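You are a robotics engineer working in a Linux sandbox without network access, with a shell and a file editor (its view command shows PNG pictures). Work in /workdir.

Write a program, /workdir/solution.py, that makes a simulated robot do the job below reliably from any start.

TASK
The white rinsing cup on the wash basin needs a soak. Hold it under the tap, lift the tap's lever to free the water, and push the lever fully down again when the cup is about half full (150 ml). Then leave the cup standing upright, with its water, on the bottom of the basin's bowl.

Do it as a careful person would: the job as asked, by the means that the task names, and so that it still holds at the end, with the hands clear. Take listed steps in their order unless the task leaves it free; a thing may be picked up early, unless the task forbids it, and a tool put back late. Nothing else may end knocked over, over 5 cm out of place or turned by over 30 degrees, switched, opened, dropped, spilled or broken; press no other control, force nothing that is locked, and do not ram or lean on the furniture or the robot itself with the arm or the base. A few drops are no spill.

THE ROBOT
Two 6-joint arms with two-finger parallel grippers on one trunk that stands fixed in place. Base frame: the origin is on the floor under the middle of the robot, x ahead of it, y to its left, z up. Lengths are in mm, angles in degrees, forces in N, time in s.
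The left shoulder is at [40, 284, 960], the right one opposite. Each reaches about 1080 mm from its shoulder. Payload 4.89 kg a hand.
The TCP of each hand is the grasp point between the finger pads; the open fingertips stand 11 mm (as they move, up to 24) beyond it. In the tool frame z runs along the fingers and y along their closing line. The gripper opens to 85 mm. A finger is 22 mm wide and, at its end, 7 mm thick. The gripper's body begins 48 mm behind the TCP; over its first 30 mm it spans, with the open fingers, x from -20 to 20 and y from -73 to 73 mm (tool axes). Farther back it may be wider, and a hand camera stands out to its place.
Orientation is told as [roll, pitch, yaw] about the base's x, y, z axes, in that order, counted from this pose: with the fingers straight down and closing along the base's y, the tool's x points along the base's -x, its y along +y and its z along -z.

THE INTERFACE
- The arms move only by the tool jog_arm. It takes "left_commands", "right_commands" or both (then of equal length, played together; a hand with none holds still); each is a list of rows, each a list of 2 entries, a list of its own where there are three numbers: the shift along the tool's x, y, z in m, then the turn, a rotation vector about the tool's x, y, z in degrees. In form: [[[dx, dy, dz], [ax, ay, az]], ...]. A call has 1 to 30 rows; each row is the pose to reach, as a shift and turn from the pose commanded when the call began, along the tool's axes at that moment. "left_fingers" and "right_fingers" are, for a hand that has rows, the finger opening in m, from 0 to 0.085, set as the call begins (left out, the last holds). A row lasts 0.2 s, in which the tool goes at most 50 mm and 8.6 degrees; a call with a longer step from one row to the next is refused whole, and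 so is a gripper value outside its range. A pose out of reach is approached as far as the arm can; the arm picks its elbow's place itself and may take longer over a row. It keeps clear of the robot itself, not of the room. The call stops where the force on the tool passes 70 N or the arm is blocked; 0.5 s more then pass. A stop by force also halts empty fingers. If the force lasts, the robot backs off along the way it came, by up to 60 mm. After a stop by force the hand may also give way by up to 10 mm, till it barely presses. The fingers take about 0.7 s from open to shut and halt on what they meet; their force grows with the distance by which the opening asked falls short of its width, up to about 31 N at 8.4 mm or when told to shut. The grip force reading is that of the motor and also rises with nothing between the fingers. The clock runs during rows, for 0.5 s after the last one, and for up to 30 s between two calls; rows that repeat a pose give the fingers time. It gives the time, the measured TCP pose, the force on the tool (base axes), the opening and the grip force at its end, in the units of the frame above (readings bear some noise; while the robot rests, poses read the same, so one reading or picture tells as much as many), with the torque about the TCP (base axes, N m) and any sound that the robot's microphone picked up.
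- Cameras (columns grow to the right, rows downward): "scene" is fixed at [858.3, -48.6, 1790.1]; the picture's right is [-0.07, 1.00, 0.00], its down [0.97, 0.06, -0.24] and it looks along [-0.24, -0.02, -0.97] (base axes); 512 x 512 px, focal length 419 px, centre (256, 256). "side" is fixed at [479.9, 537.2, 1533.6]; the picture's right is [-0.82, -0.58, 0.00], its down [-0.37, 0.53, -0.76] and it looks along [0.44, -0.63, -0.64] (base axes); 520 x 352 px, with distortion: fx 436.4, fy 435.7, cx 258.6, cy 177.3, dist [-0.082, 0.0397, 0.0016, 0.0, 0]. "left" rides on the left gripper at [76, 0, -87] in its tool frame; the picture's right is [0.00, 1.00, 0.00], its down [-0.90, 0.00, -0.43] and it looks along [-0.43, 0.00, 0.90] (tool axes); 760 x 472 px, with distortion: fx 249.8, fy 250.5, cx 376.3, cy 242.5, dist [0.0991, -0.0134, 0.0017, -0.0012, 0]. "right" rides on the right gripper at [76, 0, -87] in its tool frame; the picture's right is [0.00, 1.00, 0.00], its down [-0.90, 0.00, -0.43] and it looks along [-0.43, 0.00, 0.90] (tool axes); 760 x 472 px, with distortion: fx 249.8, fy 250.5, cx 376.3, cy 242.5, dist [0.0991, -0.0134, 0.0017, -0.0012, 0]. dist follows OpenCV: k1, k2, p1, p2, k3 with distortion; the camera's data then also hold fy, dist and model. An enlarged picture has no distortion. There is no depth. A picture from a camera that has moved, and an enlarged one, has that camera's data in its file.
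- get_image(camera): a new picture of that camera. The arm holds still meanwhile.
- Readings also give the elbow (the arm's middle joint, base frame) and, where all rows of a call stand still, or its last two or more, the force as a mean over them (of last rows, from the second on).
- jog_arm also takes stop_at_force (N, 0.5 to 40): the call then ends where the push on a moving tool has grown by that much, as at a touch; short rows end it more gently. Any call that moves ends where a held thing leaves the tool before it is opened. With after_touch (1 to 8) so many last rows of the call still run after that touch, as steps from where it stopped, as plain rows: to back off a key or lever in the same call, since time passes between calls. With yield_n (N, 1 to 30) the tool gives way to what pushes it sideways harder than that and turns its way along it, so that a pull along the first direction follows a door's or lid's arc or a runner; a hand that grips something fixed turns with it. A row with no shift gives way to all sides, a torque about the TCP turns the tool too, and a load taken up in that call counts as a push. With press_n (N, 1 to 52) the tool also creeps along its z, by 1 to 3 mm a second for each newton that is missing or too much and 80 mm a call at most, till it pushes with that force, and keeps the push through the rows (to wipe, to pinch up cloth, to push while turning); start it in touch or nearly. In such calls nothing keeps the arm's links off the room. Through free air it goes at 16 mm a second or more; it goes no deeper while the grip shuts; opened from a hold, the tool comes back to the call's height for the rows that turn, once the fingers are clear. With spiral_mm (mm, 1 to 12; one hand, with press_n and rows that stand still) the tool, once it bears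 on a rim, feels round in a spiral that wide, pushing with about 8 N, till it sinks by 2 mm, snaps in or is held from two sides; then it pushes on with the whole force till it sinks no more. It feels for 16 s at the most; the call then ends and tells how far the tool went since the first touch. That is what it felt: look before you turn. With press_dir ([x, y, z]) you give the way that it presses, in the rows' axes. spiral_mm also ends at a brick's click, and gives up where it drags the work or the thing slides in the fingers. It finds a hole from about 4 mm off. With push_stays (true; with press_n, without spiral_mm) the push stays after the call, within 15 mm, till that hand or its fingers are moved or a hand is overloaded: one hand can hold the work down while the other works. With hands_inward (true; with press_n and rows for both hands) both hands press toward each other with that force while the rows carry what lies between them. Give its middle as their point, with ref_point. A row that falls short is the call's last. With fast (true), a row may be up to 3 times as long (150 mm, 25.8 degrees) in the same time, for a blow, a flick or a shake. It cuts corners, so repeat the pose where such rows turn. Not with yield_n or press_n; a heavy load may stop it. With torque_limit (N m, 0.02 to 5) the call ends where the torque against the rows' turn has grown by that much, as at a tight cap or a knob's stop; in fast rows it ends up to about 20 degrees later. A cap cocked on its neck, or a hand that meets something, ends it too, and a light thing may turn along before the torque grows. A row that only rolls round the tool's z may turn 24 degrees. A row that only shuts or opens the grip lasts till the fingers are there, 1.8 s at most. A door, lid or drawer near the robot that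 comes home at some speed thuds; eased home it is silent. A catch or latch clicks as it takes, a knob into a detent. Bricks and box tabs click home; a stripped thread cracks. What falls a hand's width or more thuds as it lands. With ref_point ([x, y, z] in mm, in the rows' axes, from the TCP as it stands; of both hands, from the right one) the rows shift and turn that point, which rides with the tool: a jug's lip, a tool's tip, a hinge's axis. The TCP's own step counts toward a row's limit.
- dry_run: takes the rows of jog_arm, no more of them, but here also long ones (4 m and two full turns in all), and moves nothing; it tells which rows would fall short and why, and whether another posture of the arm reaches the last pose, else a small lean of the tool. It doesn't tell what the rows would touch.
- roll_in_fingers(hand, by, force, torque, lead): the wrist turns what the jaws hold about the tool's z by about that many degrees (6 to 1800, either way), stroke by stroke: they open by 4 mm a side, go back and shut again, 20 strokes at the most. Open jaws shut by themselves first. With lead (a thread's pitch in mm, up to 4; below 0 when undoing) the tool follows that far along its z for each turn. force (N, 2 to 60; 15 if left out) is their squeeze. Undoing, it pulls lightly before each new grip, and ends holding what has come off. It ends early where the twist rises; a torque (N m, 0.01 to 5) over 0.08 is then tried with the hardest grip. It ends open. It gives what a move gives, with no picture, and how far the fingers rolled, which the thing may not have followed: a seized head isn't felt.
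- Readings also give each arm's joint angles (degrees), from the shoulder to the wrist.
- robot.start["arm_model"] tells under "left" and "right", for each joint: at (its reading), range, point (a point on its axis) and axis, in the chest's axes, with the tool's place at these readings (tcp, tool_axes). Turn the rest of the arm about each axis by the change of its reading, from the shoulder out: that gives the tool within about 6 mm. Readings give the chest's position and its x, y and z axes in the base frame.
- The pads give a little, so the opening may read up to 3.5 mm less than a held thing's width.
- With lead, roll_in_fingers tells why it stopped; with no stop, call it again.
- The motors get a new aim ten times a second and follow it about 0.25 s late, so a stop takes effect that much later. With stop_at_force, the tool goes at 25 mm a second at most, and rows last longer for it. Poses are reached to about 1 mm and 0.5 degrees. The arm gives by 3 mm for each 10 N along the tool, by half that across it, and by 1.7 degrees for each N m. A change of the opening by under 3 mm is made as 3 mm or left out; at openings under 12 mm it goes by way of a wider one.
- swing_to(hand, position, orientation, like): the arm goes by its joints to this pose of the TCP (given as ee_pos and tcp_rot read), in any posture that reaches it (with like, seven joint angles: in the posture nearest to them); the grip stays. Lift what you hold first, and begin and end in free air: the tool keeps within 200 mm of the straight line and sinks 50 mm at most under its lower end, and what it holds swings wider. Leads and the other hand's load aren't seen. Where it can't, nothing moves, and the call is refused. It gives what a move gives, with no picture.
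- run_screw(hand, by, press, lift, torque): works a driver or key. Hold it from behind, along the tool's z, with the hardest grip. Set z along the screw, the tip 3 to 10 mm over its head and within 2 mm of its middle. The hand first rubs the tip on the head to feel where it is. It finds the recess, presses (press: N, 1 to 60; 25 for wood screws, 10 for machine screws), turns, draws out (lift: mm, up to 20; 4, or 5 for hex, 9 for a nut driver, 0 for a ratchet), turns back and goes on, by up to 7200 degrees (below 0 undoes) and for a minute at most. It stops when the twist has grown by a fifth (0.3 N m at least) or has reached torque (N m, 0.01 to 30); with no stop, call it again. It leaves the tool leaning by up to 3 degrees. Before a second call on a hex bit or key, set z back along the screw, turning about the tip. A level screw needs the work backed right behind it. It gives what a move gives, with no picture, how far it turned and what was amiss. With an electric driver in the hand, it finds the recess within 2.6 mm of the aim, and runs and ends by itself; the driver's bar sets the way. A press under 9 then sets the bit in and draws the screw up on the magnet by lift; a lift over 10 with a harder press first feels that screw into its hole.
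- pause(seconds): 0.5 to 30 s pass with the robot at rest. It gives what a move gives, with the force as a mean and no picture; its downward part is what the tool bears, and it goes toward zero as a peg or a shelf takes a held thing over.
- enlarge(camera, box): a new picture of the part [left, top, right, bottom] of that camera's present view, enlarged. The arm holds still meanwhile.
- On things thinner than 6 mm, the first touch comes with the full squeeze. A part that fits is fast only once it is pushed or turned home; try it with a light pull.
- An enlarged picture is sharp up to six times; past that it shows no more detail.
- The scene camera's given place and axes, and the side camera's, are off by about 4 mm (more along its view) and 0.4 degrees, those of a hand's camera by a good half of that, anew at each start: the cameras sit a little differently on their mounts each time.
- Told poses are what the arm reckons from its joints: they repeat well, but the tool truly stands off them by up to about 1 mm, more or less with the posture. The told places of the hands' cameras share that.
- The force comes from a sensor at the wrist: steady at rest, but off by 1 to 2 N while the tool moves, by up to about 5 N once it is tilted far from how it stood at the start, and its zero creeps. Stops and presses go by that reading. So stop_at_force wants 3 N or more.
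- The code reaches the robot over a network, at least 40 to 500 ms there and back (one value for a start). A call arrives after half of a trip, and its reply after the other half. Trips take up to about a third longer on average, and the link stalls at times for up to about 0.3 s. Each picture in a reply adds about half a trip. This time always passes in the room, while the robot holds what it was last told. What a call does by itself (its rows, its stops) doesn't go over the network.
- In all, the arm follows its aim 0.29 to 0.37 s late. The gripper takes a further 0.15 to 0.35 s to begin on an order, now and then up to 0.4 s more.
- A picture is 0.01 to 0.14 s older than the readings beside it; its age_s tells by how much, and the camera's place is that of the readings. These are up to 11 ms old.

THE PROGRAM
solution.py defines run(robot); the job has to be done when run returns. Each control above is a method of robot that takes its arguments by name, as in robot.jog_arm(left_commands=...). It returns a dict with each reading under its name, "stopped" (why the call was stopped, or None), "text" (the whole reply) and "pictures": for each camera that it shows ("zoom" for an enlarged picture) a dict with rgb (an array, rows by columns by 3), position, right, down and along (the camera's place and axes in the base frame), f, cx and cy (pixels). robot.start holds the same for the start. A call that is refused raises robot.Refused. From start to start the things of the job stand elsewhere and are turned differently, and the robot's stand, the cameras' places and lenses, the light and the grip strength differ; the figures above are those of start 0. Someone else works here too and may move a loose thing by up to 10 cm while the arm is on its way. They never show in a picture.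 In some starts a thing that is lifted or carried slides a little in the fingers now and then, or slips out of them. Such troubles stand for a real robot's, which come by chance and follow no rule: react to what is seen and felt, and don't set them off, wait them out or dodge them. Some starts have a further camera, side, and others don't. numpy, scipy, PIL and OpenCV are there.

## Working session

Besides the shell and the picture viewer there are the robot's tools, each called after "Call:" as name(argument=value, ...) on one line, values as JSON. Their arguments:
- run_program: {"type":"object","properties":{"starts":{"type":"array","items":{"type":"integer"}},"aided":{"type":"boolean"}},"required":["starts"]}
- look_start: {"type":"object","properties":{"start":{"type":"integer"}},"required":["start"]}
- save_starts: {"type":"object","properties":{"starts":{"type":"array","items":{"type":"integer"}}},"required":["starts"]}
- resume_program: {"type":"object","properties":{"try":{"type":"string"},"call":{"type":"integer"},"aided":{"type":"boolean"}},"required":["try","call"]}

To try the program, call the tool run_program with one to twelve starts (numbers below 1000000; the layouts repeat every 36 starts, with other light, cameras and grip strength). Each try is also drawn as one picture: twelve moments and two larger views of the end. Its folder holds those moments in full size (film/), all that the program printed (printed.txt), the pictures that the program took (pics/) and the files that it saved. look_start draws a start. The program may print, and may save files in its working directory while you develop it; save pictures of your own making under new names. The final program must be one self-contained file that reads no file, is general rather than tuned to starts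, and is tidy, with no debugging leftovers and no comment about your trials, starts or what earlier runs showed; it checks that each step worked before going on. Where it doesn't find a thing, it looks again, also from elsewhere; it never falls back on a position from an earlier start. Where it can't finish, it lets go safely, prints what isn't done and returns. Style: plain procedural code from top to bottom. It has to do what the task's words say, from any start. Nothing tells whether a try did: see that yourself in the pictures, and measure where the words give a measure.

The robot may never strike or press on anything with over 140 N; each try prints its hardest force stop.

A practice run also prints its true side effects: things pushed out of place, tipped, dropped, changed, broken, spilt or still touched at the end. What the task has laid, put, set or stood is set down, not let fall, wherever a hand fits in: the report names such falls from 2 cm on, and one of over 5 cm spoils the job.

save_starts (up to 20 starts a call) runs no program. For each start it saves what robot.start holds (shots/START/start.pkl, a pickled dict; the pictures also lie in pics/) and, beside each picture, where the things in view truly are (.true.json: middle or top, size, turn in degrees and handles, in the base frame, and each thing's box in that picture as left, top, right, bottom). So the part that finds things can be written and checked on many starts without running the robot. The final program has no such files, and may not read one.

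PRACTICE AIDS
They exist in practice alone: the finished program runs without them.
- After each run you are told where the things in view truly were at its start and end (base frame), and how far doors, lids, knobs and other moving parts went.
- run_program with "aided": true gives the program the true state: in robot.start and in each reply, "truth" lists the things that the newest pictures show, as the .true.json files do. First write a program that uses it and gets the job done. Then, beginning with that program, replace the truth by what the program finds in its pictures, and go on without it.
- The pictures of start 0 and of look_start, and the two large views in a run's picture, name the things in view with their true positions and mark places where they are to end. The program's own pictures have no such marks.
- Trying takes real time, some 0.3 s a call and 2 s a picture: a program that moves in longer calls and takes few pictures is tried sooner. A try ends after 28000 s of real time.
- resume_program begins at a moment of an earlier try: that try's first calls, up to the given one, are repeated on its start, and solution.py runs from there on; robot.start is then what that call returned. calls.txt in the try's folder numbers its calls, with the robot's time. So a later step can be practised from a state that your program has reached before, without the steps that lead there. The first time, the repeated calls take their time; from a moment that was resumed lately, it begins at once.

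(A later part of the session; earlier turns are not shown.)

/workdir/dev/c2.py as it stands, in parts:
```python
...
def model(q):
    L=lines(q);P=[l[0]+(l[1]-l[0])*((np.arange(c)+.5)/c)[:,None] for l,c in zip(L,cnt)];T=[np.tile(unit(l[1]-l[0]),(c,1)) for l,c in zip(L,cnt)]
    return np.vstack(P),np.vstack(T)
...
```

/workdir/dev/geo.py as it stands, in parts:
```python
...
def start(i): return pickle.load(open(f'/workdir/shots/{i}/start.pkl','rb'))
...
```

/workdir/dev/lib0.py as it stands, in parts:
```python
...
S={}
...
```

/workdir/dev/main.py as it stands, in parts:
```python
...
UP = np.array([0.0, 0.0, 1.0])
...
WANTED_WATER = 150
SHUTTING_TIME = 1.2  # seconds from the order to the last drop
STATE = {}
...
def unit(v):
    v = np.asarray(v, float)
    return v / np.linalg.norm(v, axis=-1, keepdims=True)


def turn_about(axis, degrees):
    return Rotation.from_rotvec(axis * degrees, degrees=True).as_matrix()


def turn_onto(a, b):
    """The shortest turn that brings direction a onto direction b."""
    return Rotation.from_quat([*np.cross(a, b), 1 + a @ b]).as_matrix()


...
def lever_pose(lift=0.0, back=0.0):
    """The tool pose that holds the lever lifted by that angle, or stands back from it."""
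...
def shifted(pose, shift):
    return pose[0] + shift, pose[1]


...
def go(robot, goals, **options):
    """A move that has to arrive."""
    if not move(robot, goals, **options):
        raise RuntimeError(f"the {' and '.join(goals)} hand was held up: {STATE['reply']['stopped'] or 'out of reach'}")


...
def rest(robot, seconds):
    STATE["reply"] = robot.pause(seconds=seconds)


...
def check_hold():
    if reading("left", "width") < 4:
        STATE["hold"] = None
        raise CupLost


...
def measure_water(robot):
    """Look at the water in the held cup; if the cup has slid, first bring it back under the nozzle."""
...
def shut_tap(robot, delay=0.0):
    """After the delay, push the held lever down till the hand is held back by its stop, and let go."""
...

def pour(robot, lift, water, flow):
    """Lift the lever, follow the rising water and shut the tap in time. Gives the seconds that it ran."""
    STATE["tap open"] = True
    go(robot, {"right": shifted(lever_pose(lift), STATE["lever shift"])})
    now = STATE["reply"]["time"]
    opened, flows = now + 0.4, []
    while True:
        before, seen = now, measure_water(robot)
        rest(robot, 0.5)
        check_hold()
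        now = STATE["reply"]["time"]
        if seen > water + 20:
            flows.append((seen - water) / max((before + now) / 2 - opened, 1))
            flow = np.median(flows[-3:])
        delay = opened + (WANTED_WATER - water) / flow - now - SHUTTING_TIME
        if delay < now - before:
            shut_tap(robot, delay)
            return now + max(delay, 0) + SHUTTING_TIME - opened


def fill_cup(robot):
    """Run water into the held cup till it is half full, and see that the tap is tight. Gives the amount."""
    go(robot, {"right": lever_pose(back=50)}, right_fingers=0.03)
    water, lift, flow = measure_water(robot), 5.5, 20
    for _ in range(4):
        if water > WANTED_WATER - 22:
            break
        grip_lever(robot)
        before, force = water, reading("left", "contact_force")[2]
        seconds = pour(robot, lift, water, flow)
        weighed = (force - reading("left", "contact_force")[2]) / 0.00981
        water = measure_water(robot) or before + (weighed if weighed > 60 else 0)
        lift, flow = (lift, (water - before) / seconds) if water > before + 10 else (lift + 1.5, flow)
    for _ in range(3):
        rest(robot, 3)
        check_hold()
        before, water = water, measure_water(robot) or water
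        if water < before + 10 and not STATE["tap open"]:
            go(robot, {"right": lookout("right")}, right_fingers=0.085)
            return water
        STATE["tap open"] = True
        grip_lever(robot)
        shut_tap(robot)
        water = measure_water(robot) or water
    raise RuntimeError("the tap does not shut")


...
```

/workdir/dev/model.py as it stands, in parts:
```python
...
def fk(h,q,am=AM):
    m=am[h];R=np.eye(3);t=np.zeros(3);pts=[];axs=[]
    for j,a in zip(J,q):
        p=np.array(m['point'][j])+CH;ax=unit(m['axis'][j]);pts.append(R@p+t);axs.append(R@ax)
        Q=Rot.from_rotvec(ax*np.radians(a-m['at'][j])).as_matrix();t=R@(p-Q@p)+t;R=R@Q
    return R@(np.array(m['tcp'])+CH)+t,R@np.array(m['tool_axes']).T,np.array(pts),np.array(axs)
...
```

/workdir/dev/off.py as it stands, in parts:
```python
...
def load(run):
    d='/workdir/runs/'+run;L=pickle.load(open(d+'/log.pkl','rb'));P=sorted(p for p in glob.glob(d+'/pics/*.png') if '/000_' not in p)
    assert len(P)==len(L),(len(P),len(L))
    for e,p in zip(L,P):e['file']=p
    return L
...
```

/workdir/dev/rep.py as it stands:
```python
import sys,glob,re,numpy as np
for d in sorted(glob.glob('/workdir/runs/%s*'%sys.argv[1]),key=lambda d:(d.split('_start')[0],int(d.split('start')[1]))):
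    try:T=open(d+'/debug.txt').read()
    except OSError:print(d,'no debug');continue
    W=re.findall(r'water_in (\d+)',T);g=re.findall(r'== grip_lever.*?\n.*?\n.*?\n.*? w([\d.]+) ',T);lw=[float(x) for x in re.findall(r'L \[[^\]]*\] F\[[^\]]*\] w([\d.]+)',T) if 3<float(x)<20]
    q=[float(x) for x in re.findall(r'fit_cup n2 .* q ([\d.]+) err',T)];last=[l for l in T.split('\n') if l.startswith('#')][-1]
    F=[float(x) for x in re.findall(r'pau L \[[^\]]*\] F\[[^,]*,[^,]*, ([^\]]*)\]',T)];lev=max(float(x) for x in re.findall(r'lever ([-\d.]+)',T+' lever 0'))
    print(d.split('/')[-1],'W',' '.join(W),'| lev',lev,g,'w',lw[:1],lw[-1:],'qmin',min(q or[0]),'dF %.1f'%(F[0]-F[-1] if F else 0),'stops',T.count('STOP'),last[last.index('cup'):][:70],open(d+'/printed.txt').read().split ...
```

```bash
cd /workdir/dev; python rep.py 017; grep -n "water_in\|== \|^#" ../runs/017_start118/debug.txt | sed -n '/== fill_cup/,/== stand_cup/p' | cut -c1-200; sed -n 330,375p main.py
```

```text
017_start108 W 0 9 22 38 58 73 92 109 136 157 155 | lev 4.7 ['13.3'] w [9.2] [9.2] qmin 0.37 dF 1.2 stops 1 cup ([0.0, -1.0, 724.0], 1) lever -0.0 collar -3.0  Done: the tap is shut and the cup stands in the bowl with about 155 ml.
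017_start109 W 0 14 36 56 71 97 117 140 140 | lev 5.5 ['13.2'] w [9.2] [8.4] qmin 0.41 dF 1.1 stops 1 cup ([0.0, 0.0, 724.0], 1) lever 0.0 collar -2.4  Done: the tap is shut and the cup stands in the bowl with about 140 ml.
017_start110 W 0 9 24 41 60 76 95 113 149 149 | lev 4.8 ['13.2'] w [9.2] [9.2] qmin 0.37 dF 1.9 stops 1 cup ([0.0, 0.0, 724.0], 2) lever 0.0 collar -2.7  Done: the tap is shut and the cup stands in the bowl with about 149 ml.
017_start111 W 0 16 50 87 142 147 | lev 5.1 ['13.2'] w [9.2] [8.9] qmin 0.42 dF 1.4 stops 1 cup ([0.0, 0.0, 724.0], 1) lever 0.0 collar -2.0  Done: the tap is shut and the cup stands in the bowl with about 147 ml.
017_start112 W 0 9 28 56 85 113 151 151 | lev 5.1 ['13.3'] w [9.3] [8.4] qmin 0.44 dF 1.1 stops 1 cup ([0.0, 0.0, 724.0], 0) lever 0.0 collar -1.6  Done: the tap is shut and the cup stands in the bowl with about 151 ml.
017_start113 W 0 12 40 76 104 149 149 | lev 5.4 ['13.1'] w [9.1] [8.7] qmin 0.44 dF 1.0 stops 1 cup ([0.0, 0.0, 724.0], 1) lever 0.0 collar -2.1  Done: the tap is shut and the cup stands in the bowl with about 149 ml.
017_start114 W 0 9 36 65 95 149 149 | lev 5.4 ['13.3'] w [9.2] [9.2] qmin 0.46 dF 0.4 stops 1 cup ([-1.0, 0.0, 724.0], 1) lever -0.0 collar -2.4  Done: the tap is shut and the cup stands in the bowl with about 149 ml.
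017_start115 W 0 9 20 43 63 80 104 122 151 151 | lev 5.5 ['13.3'] w [9.1] [9.1] qmin 0.47 dF 1.2 stops 1 cup ([0.0, -1.0, 724.0], 1) lever -0.0 collar -3.0  Done: the tap is shut and the cup stands in the bowl with about 151 ml.
017_start116 W 0 0 24 46 66 90 108 153 151 | lev 4.8 ['13.3'] w [9.2] [9.2] qmin 0.33 dF 1.4 stops 1 cup ([0.0, 2.0, 724.0], 2) lever 0.0 collar -2.4  Done: the tap is shut and the cup stands in the bowl with about 151 ml.
017_start117 W 0 16 48 78 133 135 | lev 5.1 ['13.1'] w [9.1] [9.1] qmin 0.47 dF 1.6 stops 1 cup ([0.0, 0.0, 724.0], 0) lever -0.0 collar -2.7  Done: the tap is shut and the cup stands in the bowl with about 135 ml.
017_start118 W 0 17 76 99 124 153 181 183 | lev 4.6 ['13.6', '13.6', '13.6'] w [9.3] [8.7] qmin 0.36 dF 1.7 stops 1 cup ([0.0, 1.0, 724.0], 1) lever 0.0 collar -2.1  Done: the tap is shut and the cup stands in the bowl with about 183 ml.
017_start119 W 0 14 43 76 101 140 142 | lev 4.5 ['13.1'] w [9.1] [9.1] qmin 0.5 dF 1.5 stops 1 cup ([0.0, -1.0, 724.0], 0) lever 0.0 collar -1.9  Done: the tap is shut and the cup stands in the bowl with about 142 ml.
35:== fill_cup
36:#22 t41.3 jog R [138.7, 27.8, 983.8] F[-0.9, 1.1, 0.5] w29.6 cup ([67.0, 3.0, 807.0], 1) lever -0.0 collar 0.0 
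39:    water_in 0 0.09s
40:== grip_lever
42:#26 t47.0 jog R [160.8, 47.9, 944.6] F[-1.4, 0.5, 0.4] w29.6 cup ([67.0, 3.0, 807.0], 1) lever -0.0 collar 0.0 
43:#27 t49.6 jog R [159.3, 48.2, 944.2] F[-4.3, 0.6, 0.6] w13.6 cup ([67.0, 3.0, 807.0], 1) lever -0.0 collar 0.5 
44:== pour
45:#28 t51.7 jog R [160.5, 45.6, 947.7] F[-5.3, 4.0, -3.0] w13.3 cup ([67.0, 3.0, 807.0], 1) lever 4.0 collar 0.3 
48:    water_in 17 0.09s
49:#31 t55.1 pau L [75.2, 43.8, 852.1] F[0.7, 0.8, 0.4] w8.7 R [160.5, 45.5, 947.8] F[-5.6, 3.7, -2.5] w13.3 cup ([67.0, 3.0, 807.0], 1) lever 4.1 collar 0.3 
50:== shut_tap
51:#32 t60.0 jog R [158.1, 49.8, 943.7] F[-5.6, -4.0, 6.5] w13.9 cup ([67.0, 3.0, 807.0], 1) lever -0.0 collar -0.9 
52:#33 t61.7 jog R [157.9, 49.4, 943.6] F[-8.8, 0.5, 3.7] w13.6 cup ([68.0, 3.0, 807.0], 1) lever -0.0 collar -1.6 
53:#34 t64.4 jog R [157.8, 49.3, 943.6] F[-0.6, 0.8, 0.4] w29.6 cup ([68.0, 3.0, 806.0], 1) lever -0.0 collar -1.8 
54:#35 t66.6 jog R [138.6, 27.4, 984.0] F[-1.1, 0.6, 0.3] w29.6 cup ([68.0, 3.0, 806.0], 1) lever -0.0 collar -1.8 
57:    water_in 76 0.08s
58:== grip_lever
60:#39 t72.3 jog R [160.5, 47.2, 944.5] F[-1.2, 1.0, 0.3] w29.6 cup ([68.0, 3.0, 806.0], 1) lever -0.0 collar -1.8 
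61:#40 t74.8 jog R [159.4, 48.3, 943.9] F[-4.0, 1.9, 0.5] w13.6 cup ([68.0, 3.0, 806.0], 1) lever 0.3 collar 0.2 
62:== pour
63:#41 t77.0 jog R [160.4, 45.5, 947.6] F[-3.9, 3.9, -1.8] w13.3 cup ([68.0, 3.0, 806.0], 1) lever 4.3 collar -0.0 
66:    water_in 99 0.11s
67:#44 t80.3 pau L [76.2, 43.2, 851.6] F[0.7, 0.4, -0.3] w8.7 R [160.5, 45.5, 947.7] F[-4.3, 3.6, -1.5] w13.3 cup ([68.0, 3.0, 806.0], 1) lever 4.4 collar -0.0 
68:== shut_tap
69:#45 t82.0 jog R [157.9, 49.6, 943.3] F[-4.8, -2.6, 6.8] w13.9 cup ([68.0, 3.0, 806.0], 1) lever -0.0 collar -1.3 
70:#46 t83.5 jog R [158.1, 49.5, 943.2] F[-6.8, 1.0, 2.4] w13.6 cup ([68.0, 3.0, 806.0], 1) lever -0.0 collar -1.4 
71:#47 t87.0 jog R [157.7, 49.2, 943.2] F[-1.0, 0.5, 0.0] w29.6 cup ([68.0, 3.0, 806.0], 1) lever 0.0 collar -2.0 
72:#48 t89.1 jog R [138.7, 26.9, 984.1] F[-0.9, 1.5, 0.3] w29.6 cup ([68.0, 3.0, 806.0], 1) lever 0.0 collar -2.0 
75:    water_in 124 0.09s
76:== grip_lever
78:#52 t95.0 jog R [160.5, 47.5, 944.3] F[-1.1, 0.7, 0.4] w29.6 cup ([68.0, 3.0, 806.0], 1) lever 0.0 collar -2.0 
79:#53 t97.5 jog R [159.6, 48.4, 943.8] F[-3.6, 2.0, 0.5] w13.6 cup ([68.0, 3.0, 806.0], 1) lever 0.3 collar 0.0 
80:== pour
81:#54 t99.6 jog R [160.7, 45.7, 947.5] F[-6.0, 3.9, -2.4] w13.3 cup ([68.0, 3.0, 806.0], 1) lever 4.4 collar 0.1 
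84:    water_in 153 0.08s
85:#57 t102.9 pau L [76.2, 43.2, 851.4] F[0.2, 0.5, -1.1] w8.7 R [160.8, 45.7, 947.6] F[-7.0, 3.8, -1.2] w13.3 cup ([68.0, 3.0, 806.0], 1) lever 4.6 collar 0.1 
86:== shut_tap
87:#58 t104.7 jog R [158.4, 49.8, 943.1] F[-5.4, -2.7, 5.6] w13.9 cup ([68.0, 4.0, 806.0], 1) lever -0.0 collar -1.3 
88:#59 t106.2 jog R [158.1, 49.5, 943.0] F[-7.0, 0.3, 3.1] w13.3 cup ([68.0, 3.0, 806.0], 1) lever -0.0 collar -1.8 
89:#60 t109.0 jog R [158.0, 49.3, 943.0] F[-0.8, 0.5, 0.3] w29.6 cup ([68.0, 3.0, 806.0], 1) lever 0.0 collar -2.1 
90:#61 t111.0 jog R [139.2, 27.1, 984.0] F[-0.9, 0.5, -0.4] w29.6 cup ([68.0, 3.0, 805.0], 1) lever 0.0 collar -2.1 
93:    water_in 181 0.11s
94:#64 t116.8 pau L [76.3, 43.1, 851.4] F[0.4, 0.5, -1.3] w8.7 R [139.1, 27.3, 983.9] F[-1.1, 0.5, -0.3] w29.6 cup ([68.0, 3.0, 806.0], 1) lever 0.0 collar -2.1 
97:    water_in 183 0.09s
98:#67 t122.2 jog R [32.9, -48.7, 969.0] F[-0.8, 0.2, 0.0] w85.3 cup ([68.0, 3.0, 805.0], 1) lever 0.0 collar -2.1 
99:== stand_cup


def sight_gap(eye, points, a, b):
    """How closely the lines of sight to the points pass the stretch from a to b."""
    offsets = np.linspace(a, b, 8) - eye
    return np.sqrt(np.maximum((offsets ** 2).sum(1) - (unit(points - eye) @ offsets.T) ** 2, 0)).min(-1)


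def water_in(view, rim, axis):
    """The water in the cup under the tap, from the level where its far inner wall turns bluish; 0 if none shows."""
    eye, rim = view["eye"], align_rim(view, rim, axis)
    depths = np.arange(10, 92, 0.5)
    radii = 37.5 - 0.066 * depths
    outward = turn_about(UP, np.arange(-20, 70, 1.5)[:, None]) @ unit((rim - eye) * (1, 1, 0))
    wall = rim - depths[:, None, None] * axis / axis[2] + radii[:, None, None] * outward
    u, v = project(view, wall)
    mouth = wall + (eye - wall) * (((rim - wall) @ axis) / ((eye - wall) @ axis))[..., None]
    height, width = view["rgb"].shape[:2]
    seen = (u > 1) & (u < width - 2) & (v > 1) & (v < height - 2) & (np.linalg.norm(mouth - rim, axis=2) < 37)
    for a, b, radius in (((120, 4, 878), (89, 3.7, 890), 13.5), (NOZZLE, NOZZLE + 15 * UP, 10), (NOZZLE, NOZZLE - 70 * UP, 5)):
        seen &= sight_gap(eye, wall, a, b) > radius
    colour = cv2.remap(cv2.GaussianBlur(view["rgb"].astype(np.float32), (0, 0), 0.8), u, v, cv2.INTER_LINEAR) + 3
    blueness = np.where(seen, np.log(colour[..., 2] / colour[..., 0]), np.nan)
    bands = (blueness[:-2] + blueness[1:-1] + blueness[2:]) / 3
    steps = bands[6:] - bands[:-6]
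    counts = np.isfinite(steps).sum(1)
    strength = np.nansum(steps, 1) / np.maximum(counts, 1) * np.sqrt(np.minimum(counts, 16))
    if strength.max() < 0.13:
        return 0.0
    level = np.argmax(strength) + 4
    return np.pi / 3000 * (92.5 - depths[level]) * (31.4 ** 2 + 31.4 * radii[level] + radii[level] ** 2)


# ---------------------------------------------------------------- moving and looking

def reading(hand, name):
    return STATE["reply"][hand + "_" + name]


def told_pose(hand):
    """The tool's measured place and axes in the base frame."""
    turn = Rotation.from_euler("xyz", reading(hand, "tcp_rot"), degrees=True).as_matrix()
    return np.array(reading(hand, "ee_pos"), float), turn * (-1, 1, -1)


def tool_pose(hand):
```

```bash
cd /workdir/dev; cat geo.py | head -60; python - <<'E'
from geo import *
import json,glob
for n in (16,52,88):
    s=start(n);print(n,{k:v for k,v in s.items() if k not in('pictures','text','arm_model','truth')})
    print(list(s['pictures']))
    for f in glob.glob(f'/workdir/shots/{n}/pics/*.true.json')[:4]:
        T=json.load(open(f))
        for t in (T if isinstance(T,list) else T.get('things',[])):
            if t['name'] in('rinsing cup','wash basin'):print(f.split('/')[-1],t)
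print(start(16)['arm_model']['left'])
E
```

```text
import pickle,json,glob,os,numpy as np,cv2
from PIL import Image,ImageDraw
np.set_printoptions(precision=1,suppress=True,linewidth=160)
def start(i): return pickle.load(open(f'/workdir/shots/{i}/start.pkl','rb'))
def truth(i):
    th={}
    for f in glob.glob(f'/workdir/shots/{i}/pics/*.true.json'):
        for t in json.load(open(f))['things']: th[t['name']]=t
    return th
def loadpic(png):
    p=json.load(open(png[:-4]+'.json'))
    for k in('position','right','down','along','dist'):
        if k in p:p[k]=np.array(p[k],float)
    p['rgb']=np.array(Image.open(png).convert('RGB'));return p
def K(p): return np.array([[p['f'],0,p['cx']],[0,p.get('fy',p['f']),p['cy']],[0,0,1.]])
def Rc(p): return np.array([p['right'],p['down'],p['along']],float)
def project(p,P):
    P=np.asarray(P,float);q=(P-p['position'])@Rc(p).T
    x=q[...,0]/q[...,2];y=q[...,1]/q[...,2]
    if p.get('dist') is not None:
        k1,k2,p1,p2,k3=p['dist'];r=x*x+y*y;g=1+k1*r+k2*r*r+k3*r**3
        x,y=x*g+2*p1*x*y+p2*(r+2*x*x),y*g+p1*(r+2*y*y)+2*p2*x*y
    return np.stack([p['cx']+p['f']*x,p['cy']+p.get('fy',p['f'])*y],-1)
def ray(p,uv):
    d=p.get('dist');d=np.zeros(5) if d is None else np.asarray(d,float)
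    n=cv2.undistortPointsIter(np.array(uv,float).reshape(-1,1,2),K(p),d,None,None,(3,50,1e-9)).reshape(-1,2)
    v=np.c_[n,np.ones(len(n))]@Rc(p);v/=np.linalg.norm(v,axis=1)[:,None]
    return v[0] if np.ndim(uv)==1 else v
def plane(p,uv,val,ax=2):
    v=ray(p,uv);t=(val-p['position'][ax])/v[...,ax];return p['position']+v*t[...,None]
def tri(obs):
    A=np.zeros((3,3));b=np.zeros(3);L=[]
    for p,uv in obs:
        v=ray(p,uv);M=np.eye(3)-np.outer(v,v);A+=M;b+=M@p['position'];L.append((M,p['position']))
    X=np.linalg.solve(A,b);return X,np.array([np.linalg.norm(M@(X-o)) for M,o in L])
def basin_frame(b):
    a=np.radians(b['yaw']+90);R=np.array([[np.cos(a),-np.sin(a),0],[np.sin(a),np.cos(a),0],[0,0,1]])
    return np.array([b['top'][0],b['top'][1],0.]),R
def to_frame(p,o,R):
    q=dict(p);q['position']=R.T@(np.asarray(p['position'])-o)
    for k in('right','down','along'):q[k]=R.T@np.asarray(p[k])
    return q
def bpic(i,cam):
    o,R=basin_frame(truth(i)['wash basin']);return to_frame(start(i)['pictures'][cam],o,R)
def ortho(p,z,x0,x1,y0,y1,s=1.0):
    X,Y=np.meshgrid(np.arange(x1,x0,-s),np.arange(y1,y0,-s),indexing='ij')
    uv=project(p,np.stack([X,Y,np.full_like(X,z)],-1)).astype(np.float32)
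    return cv2.remap(p['rgb'],uv[...,0],uv[...,1],cv2.INTER_LINEAR)
def grid(im,x1,y1,s,step):
    im=im.copy();H,W=im.shape[:2]
    for x in range(int(np.floor(x1/step))*step,int(x1-H*s),-step):
        r=int((x1-x)/s);im[r,::3]=(0,255,255);cv2.putText(im,str(x),(2,r-2),0,.35,(255,255,0))
    for y in range(int(np.floor(y1/step))*step,int(y1-W*s),-step):
        c=int((y1-y)/s);im[::3,c]=(0,255,255);cv2.putText(im,str(y),(c+2,10),0,.35,(255,255,0))
    return im
def montage(ims,cols,path):
    h=max(i.shape[0] for i in ims);w=max(i.shape[1] for i in ims);rows=-(-len(ims)//cols)
    M=np.zeros((rows*h,cols*w,3),np.uint8)
    for j,im in enumerate(ims):
        if im.ndim==2: im=np.dstack([im]*3)
16 {'stopped': None, 'time': 0.0, 'left_ee_pos': [329.3, 304.9, 956.5], 'left_tcp_rot': [-1.3, 0.2, 0.0], 'left_contact_force': [0.0, 0.0, 0.0], 'left_wrist_torque': [0.0, 0.0, 0.0], 'left_width': 85.3, 'left_grip_force': 0.1, 'left_joint angles': [0.0, -28.6, 0.0, 137.5, 108.9, 89.9, 0.0], 'left_elbow': [-144.1, 412.9, 1333.0], 'right_ee_pos': [329.1, -267.0, 968.8], 'right_tcp_rot': [-1.3, 0.3, -0.1], 'right_contact_force': [0.0, 0.0, 0.0], 'right_wrist_torque': [0.0, 0.0, 0.0], 'right_width': 85.3, 'right_grip_force': 0.0, 'right_joint angles': [0.0, -28.6, 0.0, 137.5, 108.8, 90.0, 0.0], 'right_elbow': [-143.0, -413.0, 1333.0], 'chest position': [2.4, 19.4, 959.9], 'chest axes': [[1.0, 0.0, -0.0026], [-0.0001, 0.9998, -0.0221], [0.0026, 0.0221, 0.9998]]}
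['scene', 'right', 'left', 'side']
000_side.true.json {'name': 'rinsing cup', 'centre': [678.0, -706.0, 868.0], 'size': [88.0, 86.0, 96.0], 'yaw': -82.0, 'tilt': 0, 'foot_top_z': [819.0, 916.0], 'box': [286, 134, 313, 164]}
000_side.true.json {'name': 'wash basin', 'top': [501.0, -638.0, 677.0], 'size': [220.0, 150.0], 'yaw': -135.0}
000_scene.true.json {'name': 'rinsing cup', 'centre': [678.0, -706.0, 868.0], 'size': [88.0, 86.0, 96.0], 'yaw': -82.0, 'tilt': 0, 'foot_top_z': [819.0, 916.0], 'box': [90, 109, 132, 151]}
000_scene.true.json {'name': 'wash basin', 'top': [501.0, -638.0, 677.0], 'size': [220.0, 150.0], 'yaw': -135.0}
000_right.true.json {'name': 'rinsing cup', 'centre': [678.0, -706.0, 868.0], 'size': [88.0, 86.0, 96.0], 'yaw': -82.0, 'tilt': 0, 'foot_top_z': [819.0, 916.0], 'box': [-57, 442, 25, 514]}
000_right.true.json {'name': 'wash basin', 'top': [501.0, -638.0, 677.0], 'size': [220.0, 150.0], 'yaw': -135.0}
000_left.true.json {'name': 'rinsing cup', 'centre': [678.0, -706.0, 868.0], 'size': [88.0, 86.0, 96.0], 'yaw': -82.0, 'tilt': 0, 'foot_top_z': [819.0, 916.0]}
000_left.true.json {'name': 'wash basin', 'top': [501.0, -638.0, 677.0], 'size': [220.0, 150.0], 'yaw': -135.0}
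52 {'stopped': None, 'time': 0.0, 'left_ee_pos': [329.4, 305.1, 956.9], 'left_tcp_rot': [-1.3, 0.2, 0.0], 'left_contact_force': [0.0, 0.0, 0.0], 'left_wrist_torque': [0.0, 0.0, 0.0], 'left_width': 85.1, 'left_grip_force': 0.0, 'left_joint angles': [0.0, -28.6, 0.0, 137.5, 108.8, 90.0, 0.0], 'left_elbow': [-144.2, 413.0, 1333.1], 'right_ee_pos': [330.0, -266.0, 970.0], 'right_tcp_rot': [-1.2, -0.1, 0.0], 'right_contact_force': [0.0, 0.0, 0.0], 'right_wrist_torque': [0.0, 0.0, 0.0], 'right_width': 85.1, 'right_grip_force': 0.0, 'right_joint angles': [0.1, -28.7, 0.0, 137.5, 109.0, 89.9, 0.0], 'right_elbow': [-143.9, -413.0, 1332.9], 'chest position': [2.3, 19.3, 959.7], 'chest axes': [[1.0, 0.0, -0.0026], [-0.0001, 0.9998, -0.0221], [0.0026, 0.0221, 0.9998]]}
['scene', 'right', 'left', 'side']
000_side.true.json {'name': 'rinsing cup', 'centre': [678.0, -706.0, 868.0], 'size': [88.0, 86.0, 96.0], 'yaw': -82.0, 'tilt': 0, 'foot_top_z': [819.0, 916.0], 'box': [97, 103, 132, 138]}
000_side.true.json {'name': 'wash basin', 'top': [501.0, -638.0, 677.0], 'size': [220.0, 150.0], 'yaw': -135.0}
000_scene.true.json {'name': 'rinsing cup', 'centre': [678.0, -706.0, 868.0], 'size': [88.0, 86.0, 96.0], 'yaw': -82.0, 'tilt': 0, 'foot_top_z': [819.0, 916.0], 'box': [185, 252, 213, 286]}
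000_scene.true.json {'name': 'wash basin', 'top': [501.0, -638.0, 677.0], 'size': [220.0, 150.0], 'yaw': -135.0}
000_right.true.json {'name': 'rinsing cup', 'centre': [678.0, -706.0, 868.0], 'size': [88.0, 86.0, 96.0], 'yaw': -82.0, 'tilt': 0, 'foot_top_z': [819.0, 916.0], 'box': [-57, 472, 74, 514]}
000_right.true.json {'name': 'wash basin', 'top': [501.0, -638.0, 677.0], 'size': [220.0, 150.0], 'yaw': -135.0}
000_left.true.json {'name': 'rinsing cup', 'centre': [678.0, -706.0, 868.0], 'size': [88.0, 86.0, 96.0], 'yaw': -82.0, 'tilt': 0, 'foot_top_z': [819.0, 916.0]}
000_left.true.json {'name': 'wash basin', 'top': [501.0, -638.0, 677.0], 'size': [220.0, 150.0], 'yaw': -135.0}
88 {'stopped': None, 'time': 0.0, 'left_ee_pos': [329.8, 305.2, 957.4], 'left_tcp_rot': [-1.3, 0.1, -0.1], 'left_contact_force': [0.0, 0.0, 0.0], 'left_wrist_torque': [0.0, 0.0, 0.0], 'left_width': 85.1, 'left_grip_force': 0.0, 'left_joint angles': [0.0, -28.7, 0.0, 137.4, 108.8, 90.0, -0.1], 'left_elbow': [-144.0, 412.8, 1333.0], 'right_ee_pos': [329.2, -266.3, 969.2], 'right_tcp_rot': [-1.2, 0.2, 0.0], 'right_contact_force': [0.0, 0.0, 0.0], 'right_wrist_torque': [0.0, 0.0, 0.0], 'right_width': 85.1, 'right_grip_force': 0.0, 'right_joint angles': [0.0, -28.6, 0.0, 137.5, 108.8, 90.0, 0.1], 'right_elbow': [-143.8, -412.9, 1333.1], 'chest position': [2.2, 19.1, 959.7], 'chest axes': [[1.0, 0.0, -0.0026], [-0.0001, 0.9998, -0.0221], [0.0026, 0.0221, 0.9998]]}
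['scene', 'right', 'left', 'side']
000_side.true.json {'name': 'rinsing cup', 'centre': [678.0, -706.0, 868.0], 'size': [88.0, 86.0, 96.0], 'yaw': -82.0, 'tilt': 0, 'foot_top_z': [819.0, 916.0], 'box': [243, 120, 275, 161]}
000_side.true.json {'name': 'wash basin', 'top': [501.0, -638.0, 677.0], 'size': [220.0, 150.0], 'yaw': -135.0}
000_scene.true.json {'name': 'rinsing cup', 'centre': [678.0, -706.0, 868.0], 'size': [88.0, 86.0, 96.0], 'yaw': -82.0, 'tilt': 0, 'foot_top_z': [819.0, 916.0], 'box': [98, 369, 145, 412]}
000_scene.true.json {'name': 'wash basin', 'top': [501.0, -638.0, 677.0], 'size': [220.0, 150.0], 'yaw': -135.0}
000_right.true.json {'name': 'rinsing cup', 'centre': [678.0, -706.0, 868.0], 'size': [88.0, 86.0, 96.0], 'yaw': -82.0, 'tilt': 0, 'foot_top_z': [819.0, 916.0], 'box': [-57, 463, 2, 514]}
000_right.true.json {'name': 'wash basin', 'top': [501.0, -638.0, 677.0], 'size': [220.0, 150.0], 'yaw': -135.0}
000_left.true.json {'name': 'rinsing cup', 'centre': [678.0, -706.0, 868.0], 'size': [88.0, 86.0, 96.0], 'yaw': -82.0, 'tilt': 0, 'foot_top_z': [819.0, 916.0]}
000_left.true.json {'name': 'wash basin', 'top': [501.0, -638.0, 677.0], 'size': [220.0, 150.0], 'yaw': -135.0}
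{'at': [0.0, -28.62, 0.0, 137.52, 108.88, 89.94, -0.01], 'range': [[-170.0, 170.0], [-95.0, 112.0], [0.0, 0.0], [2.0, 164.0], [-66.0, 273.0], [-170.0, 170.0], [-175.0, 175.0]], 'point': [[57.7, 400.9, 9.2], [57.7, 262.9, 6.2], [57.7, 262.9, 6.2], [-146.8, 385.7, 381.5], [224.4, 388.5, 255.5], [224.4, 261.5, 252.7], [324.6, 263.6, 153.0]], 'axis': [[0.0026, 0.0221, -0.9998], [0.0, 0.9998, 0.0221], [0.0, 0.0, 0.0], [0.0, 0.9998, 0.0221], [0.0, -0.9998, -0.0221], [1.0, -0.0001, 0.0021], [-0.0021, -0.0211, 0.9998]], 'slides': [False, False, False, False, False, False, False], 'tcp': [324.9, 266.6, 10.9], 'tool_axes': [[-1.0, 0.0003, -0.0021], [0.0002, 0.9998, 0.0211], [0.0021, 0.0211, -0.9998]]}
```

Call:
look_start(start=16)

```text
time: 0.0
left_ee_pos: [329.3, 304.9, 956.5]
left_tcp_rot: [-1.3, 0.2, 0.0]
left_contact_force: [0.0, 0.0, 0.0]
left_wrist_torque: [0.0, 0.0, 0.0]
left_width: 85.3
left_grip_force: 0.1
left_joint angles: [0.0, -28.6, 0.0, 137.5, 108.9, 89.9, 0.0]
left_elbow: [-144.1, 412.9, 1333.0]
right_ee_pos: [329.1, -267.0, 968.8]
right_tcp_rot: [-1.3, 0.3, -0.1]
right_contact_force: [0.0, 0.0, 0.0]
right_wrist_torque: [0.0, 0.0, 0.0]
right_width: 85.3
right_grip_force: 0.0
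right_joint angles: [0.0, -28.6, 0.0, 137.5, 108.8, 90.0, 0.0]
right_elbow: [-143.0, -413.0, 1333.0]
chest position: [2.4, 19.4, 959.9]
chest axes: [[1.0, 0.0, -0.0026], [-0.0001, 0.9998, -0.0221], [0.0026, 0.0221, 0.9998]]
pictures: runs/018_start16/pics/000_scene.png, runs/018_start16/pics/000_right.png, runs/018_start16/pics/000_left.png, runs/018_start16/pics/000_side.png
```

View /workdir/runs/018_start16/pics/000_scene.png

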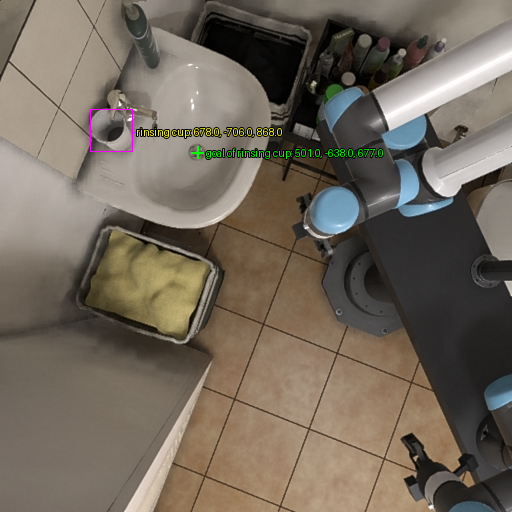

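View /workdir/runs/018_start16/pics/000_side.png

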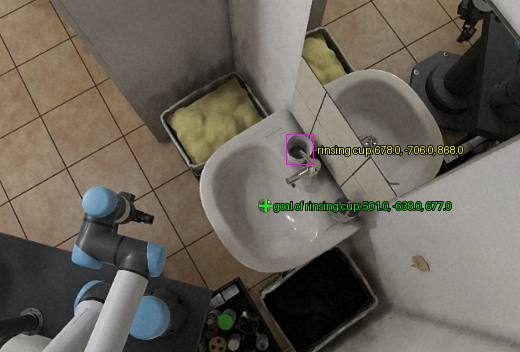

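```bash
cd /workdir/dev
cat > c30.py <<'E'
from model import *
import main as M
from main import turn_about,turn_onto,UP
am=start(16)['arm_model'];s=start(16)
import model
model.CH=np.array(s['chest position'])
Cx=np.array(s['chest axes'])
print(Cx, fk('left',[0,-28.62,137.52,108.88,89.94,0],am)[0], s['left_ee_pos'], Cx@np.array(am['left']['tcp'])+model.CH,Cx.T@np.array(am['left']['tcp'])+model.CH)
print(start(0)['arm_model']['left'],start(0)['left_ee_pos'])
E
python c30.py
```

```text
[[ 1.    0.   -0.  ]
 [-0.    1.   -0.02]
 [ 0.    0.02  1.  ]] [327.3 286.  970.8] [329.3, 304.9, 956.5] [327.27 285.67 977.53] [327.3  286.19 964.06]
{'at': [8.53, -1.19, 0.0, 87.84, 86.68, 90.01, 8.48], 'range': [[-170.0, 170.0], [-95.0, 112.0], [0.0, 0.0], [2.0, 164.0], [-66.0, 273.0], [-170.0, 170.0], [-175.0, 175.0]], 'point': [[60.0, 420.0, 0.0], [39.5, 283.5, 0.0], [39.5, 283.5, 0.0], [50.2, 414.4, 424.9], [437.3, 356.3, 447.8], [418.4, 230.7, 447.8], [517.4, 215.9, 347.8]], 'axis': [[0.0, 0.0, -1.0], [0.1483, 0.9889, 0.0], [0.0, 0.0, 0.0], [0.1483, 0.9889, 0.0], [-0.1483, -0.9889, 0.0], [0.9889, -0.1483, 0.0004], [-0.0005, -0.0002, 1.0]], 'slides': [False, False, False, False, False, False, False], 'tcp': [517.4, 216.0, 205.8], 'tool_axes': [[-1.0, 0.0008, -0.0005], [0.0008, 1.0, 0.0002], [0.0005, 0.0002, -1.0]]} [517.4, 216.1, 1165.7]
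```

```bash
cd /workdir/dev; cat > c30.py <<'E'
from model import *
import model
from main import turn_about,turn_onto,UP
for n in range(36):
    s=start(n)
    if np.linalg.norm(np.array(s['chest position'])-[0,0,960])>1.5:print(n,s['chest position'])
s=start(16);Cx=np.array(s['chest axes']).T;Cp=np.array(s['chest position'])
O=np.array([501,-638,0.]);Rb=turn_about(UP,-45)
def toN(p,R): # basin -> nominal robot frame
    return Cx.T@(O+Rb@p-Cp)+[0,0,960],Cx.T@Rb@R
def fromN(S): return np.c_[(((S[:,:3]-[0,0,960])@Cx.T+Cp)-O)@Rb,S[:,3]]
print(Cx@(fk('left',[0,-28.62,137.52,108.88,89.94,0])[0]-[0,0,960])+Cp,s['left_ee_pos'])
def pinch(rim,axis,b,t=30,rho=17,rad=39.5):
    axes = turn_about(np.array([0, 1, 0]), 180) @ turn_about(np.array([1, 0, 0]), rho) @ turn_about(np.array([0, 1, 0]), -t)
    turn = turn_onto(UP, axis) @ turn_about(UP, b - 90)
    return rim + turn @ (-6, rad + 3, -5), turn @ axes
def reach(h,p,R):
    """distance shoulder->wrist1 (max 817) for the usual posture"""
    p,R=toN(p,R);g=1 if h=='left' else -1;S=np.array([60,g*420,960.]);w=p-242*R[:,2]-S
    r=np.hypot(*w[:2]);a=np.arctan2(w[1],w[0])+g*np.arcsin(134/r);rad=np.array([np.cos(a),np.sin(a),0]);lat=np.cross(UP,rad)
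    d5=unit(np.cross(R[:,2],lat));d5*=np.sign(d5@rad-d5[2]*1) if 0 else 1
    c=[np.hypot((w-k*100*d5)@rad,(w-k*100*d5)[2]) for k in(1,-1)]
    return min(c)
if __name__=='__main__':
  print(reach('left',*pinch(np.array([66,12,855.]),UP,100)))
  for t,rho in((30,17),(40,17),(45,17),(50,17),(55,17),(30,30),(40,30),(45,30),(30,40),(15,45),(0,50)):
    print(t,rho,'tap',[int(reach('left',*pinch(np.array([66,12,855.]),UP,b,t,rho,37))) for b in range(60,181,15)],'drain',[int(reach('left',*pinch(np.array([0,0,772.]),UP,b,t,rho,37))) for b in range(45,181,15)])
E
python c30.py
```

```text
16 [2.4, 19.4, 959.9]
[329.56 305.24 956.69] [329.3, 304.9, 956.5]
967.4924153630252
30 17 tap [1018, 992, 974, 967, 970, 983, 1007, 1038, 1078] drain [989, 956, 932, 916, 909, 914, 928, 951, 983, 1022]
40 17 tap [990, 967, 953, 951, 961, 982, 1012, 1051, 1100] drain [963, 932, 910, 898, 898, 909, 930, 959, 998, 1046]
45 17 tap [980, 957, 946, 947, 960, 983, 1016, 1058, 1112] drain [953, 923, 903, 893, 895, 909, 933, 965, 1007, 1059]
50 17 tap [972, 950, 940, 944, 960, 986, 1020, 1065, 1124] drain [946, 917, 898, 890, 895, 912, 938, 971, 1015, 1073]
55 17 tap [966, 945, 938, 944, 963, 991, 1026, 1073, 1138] drain [942, 914, 895, 889, 897, 917, 945, 978, 1024, 1088]
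30 30 tap [1027, 991, 964, 948, 943, 952, 972, 1001, 1040] drain [1008, 966, 932, 906, 892, 889, 899, 919, 949, 987]
40 30 tap [999, 967, 945, 936, 939, 956, 983, 1019, 1065] drain [979, 941, 911, 891, 883, 889, 906, 934, 969, 1014]
45 30 tap [989, 959, 939, 933, 940, 961, 991, 1029, 1078] drain [968, 933, 905, 887, 883, 892, 913, 942, 980, 1028]
30 40 tap [1035, 992, 960, 938, 928, 933, 952, 981, 1019] drain [1023, 974, 934, 904, 884, 876, 883, 902, 932, 969]
15 45 tap [1098, 1041, 996, 961, 937, 926, 929, 946, 975] drain [1094, 1033, 979, 936, 904, 882, 873, 878, 897, 926]
0 50 tap [1176, 1108, 1045, 995, 959, 933, 921, 923, 940] drain [1172, 1108, 1042, 982, 936, 902, 879, 869, 874, 892]
```

```bash
cd /workdir/dev
python - <<'E'
s=open('main.py').read()
a=s.index('def pour(');b=s.index('def fill_cup(')
s=s[:a]+'''def pour(robot, lift, water, flow):
    """Lift the lever, follow the rising water and shut the tap in time. Gives the seconds that it ran."""
    STATE["tap open"] = True
    go(robot, {"right": shifted(lever_pose(lift), STATE["lever shift"])})
    now = STATE["reply"]["time"]
    opened, before, flows = now + 0.4, now - 3.5, []
    while (delay := opened + (WANTED_WATER - water) / flow - now - SHUTTING_TIME) > now - before:
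        before, seen = now, measure_water(robot)
        rest(robot, 0.5)
        check_hold()
        now = STATE["reply"]["time"]
        if seen > water + 20:
            flows.append((seen - water) / max((before + now) / 2 - opened, 1))
            flow = np.median(flows[-3:])
    shut_tap(robot, delay)
    return now + max(delay, 0) + SHUTTING_TIME - opened


'''+s[b:]
s=s.replace('measure_water(robot), 5.5, 20','measure_water(robot), 5.5, 14')
open('main.py','w').write(s)
E
cat main.py wrap.py > ../solution.py; python --version
```

```text
Python 3.13.15
```

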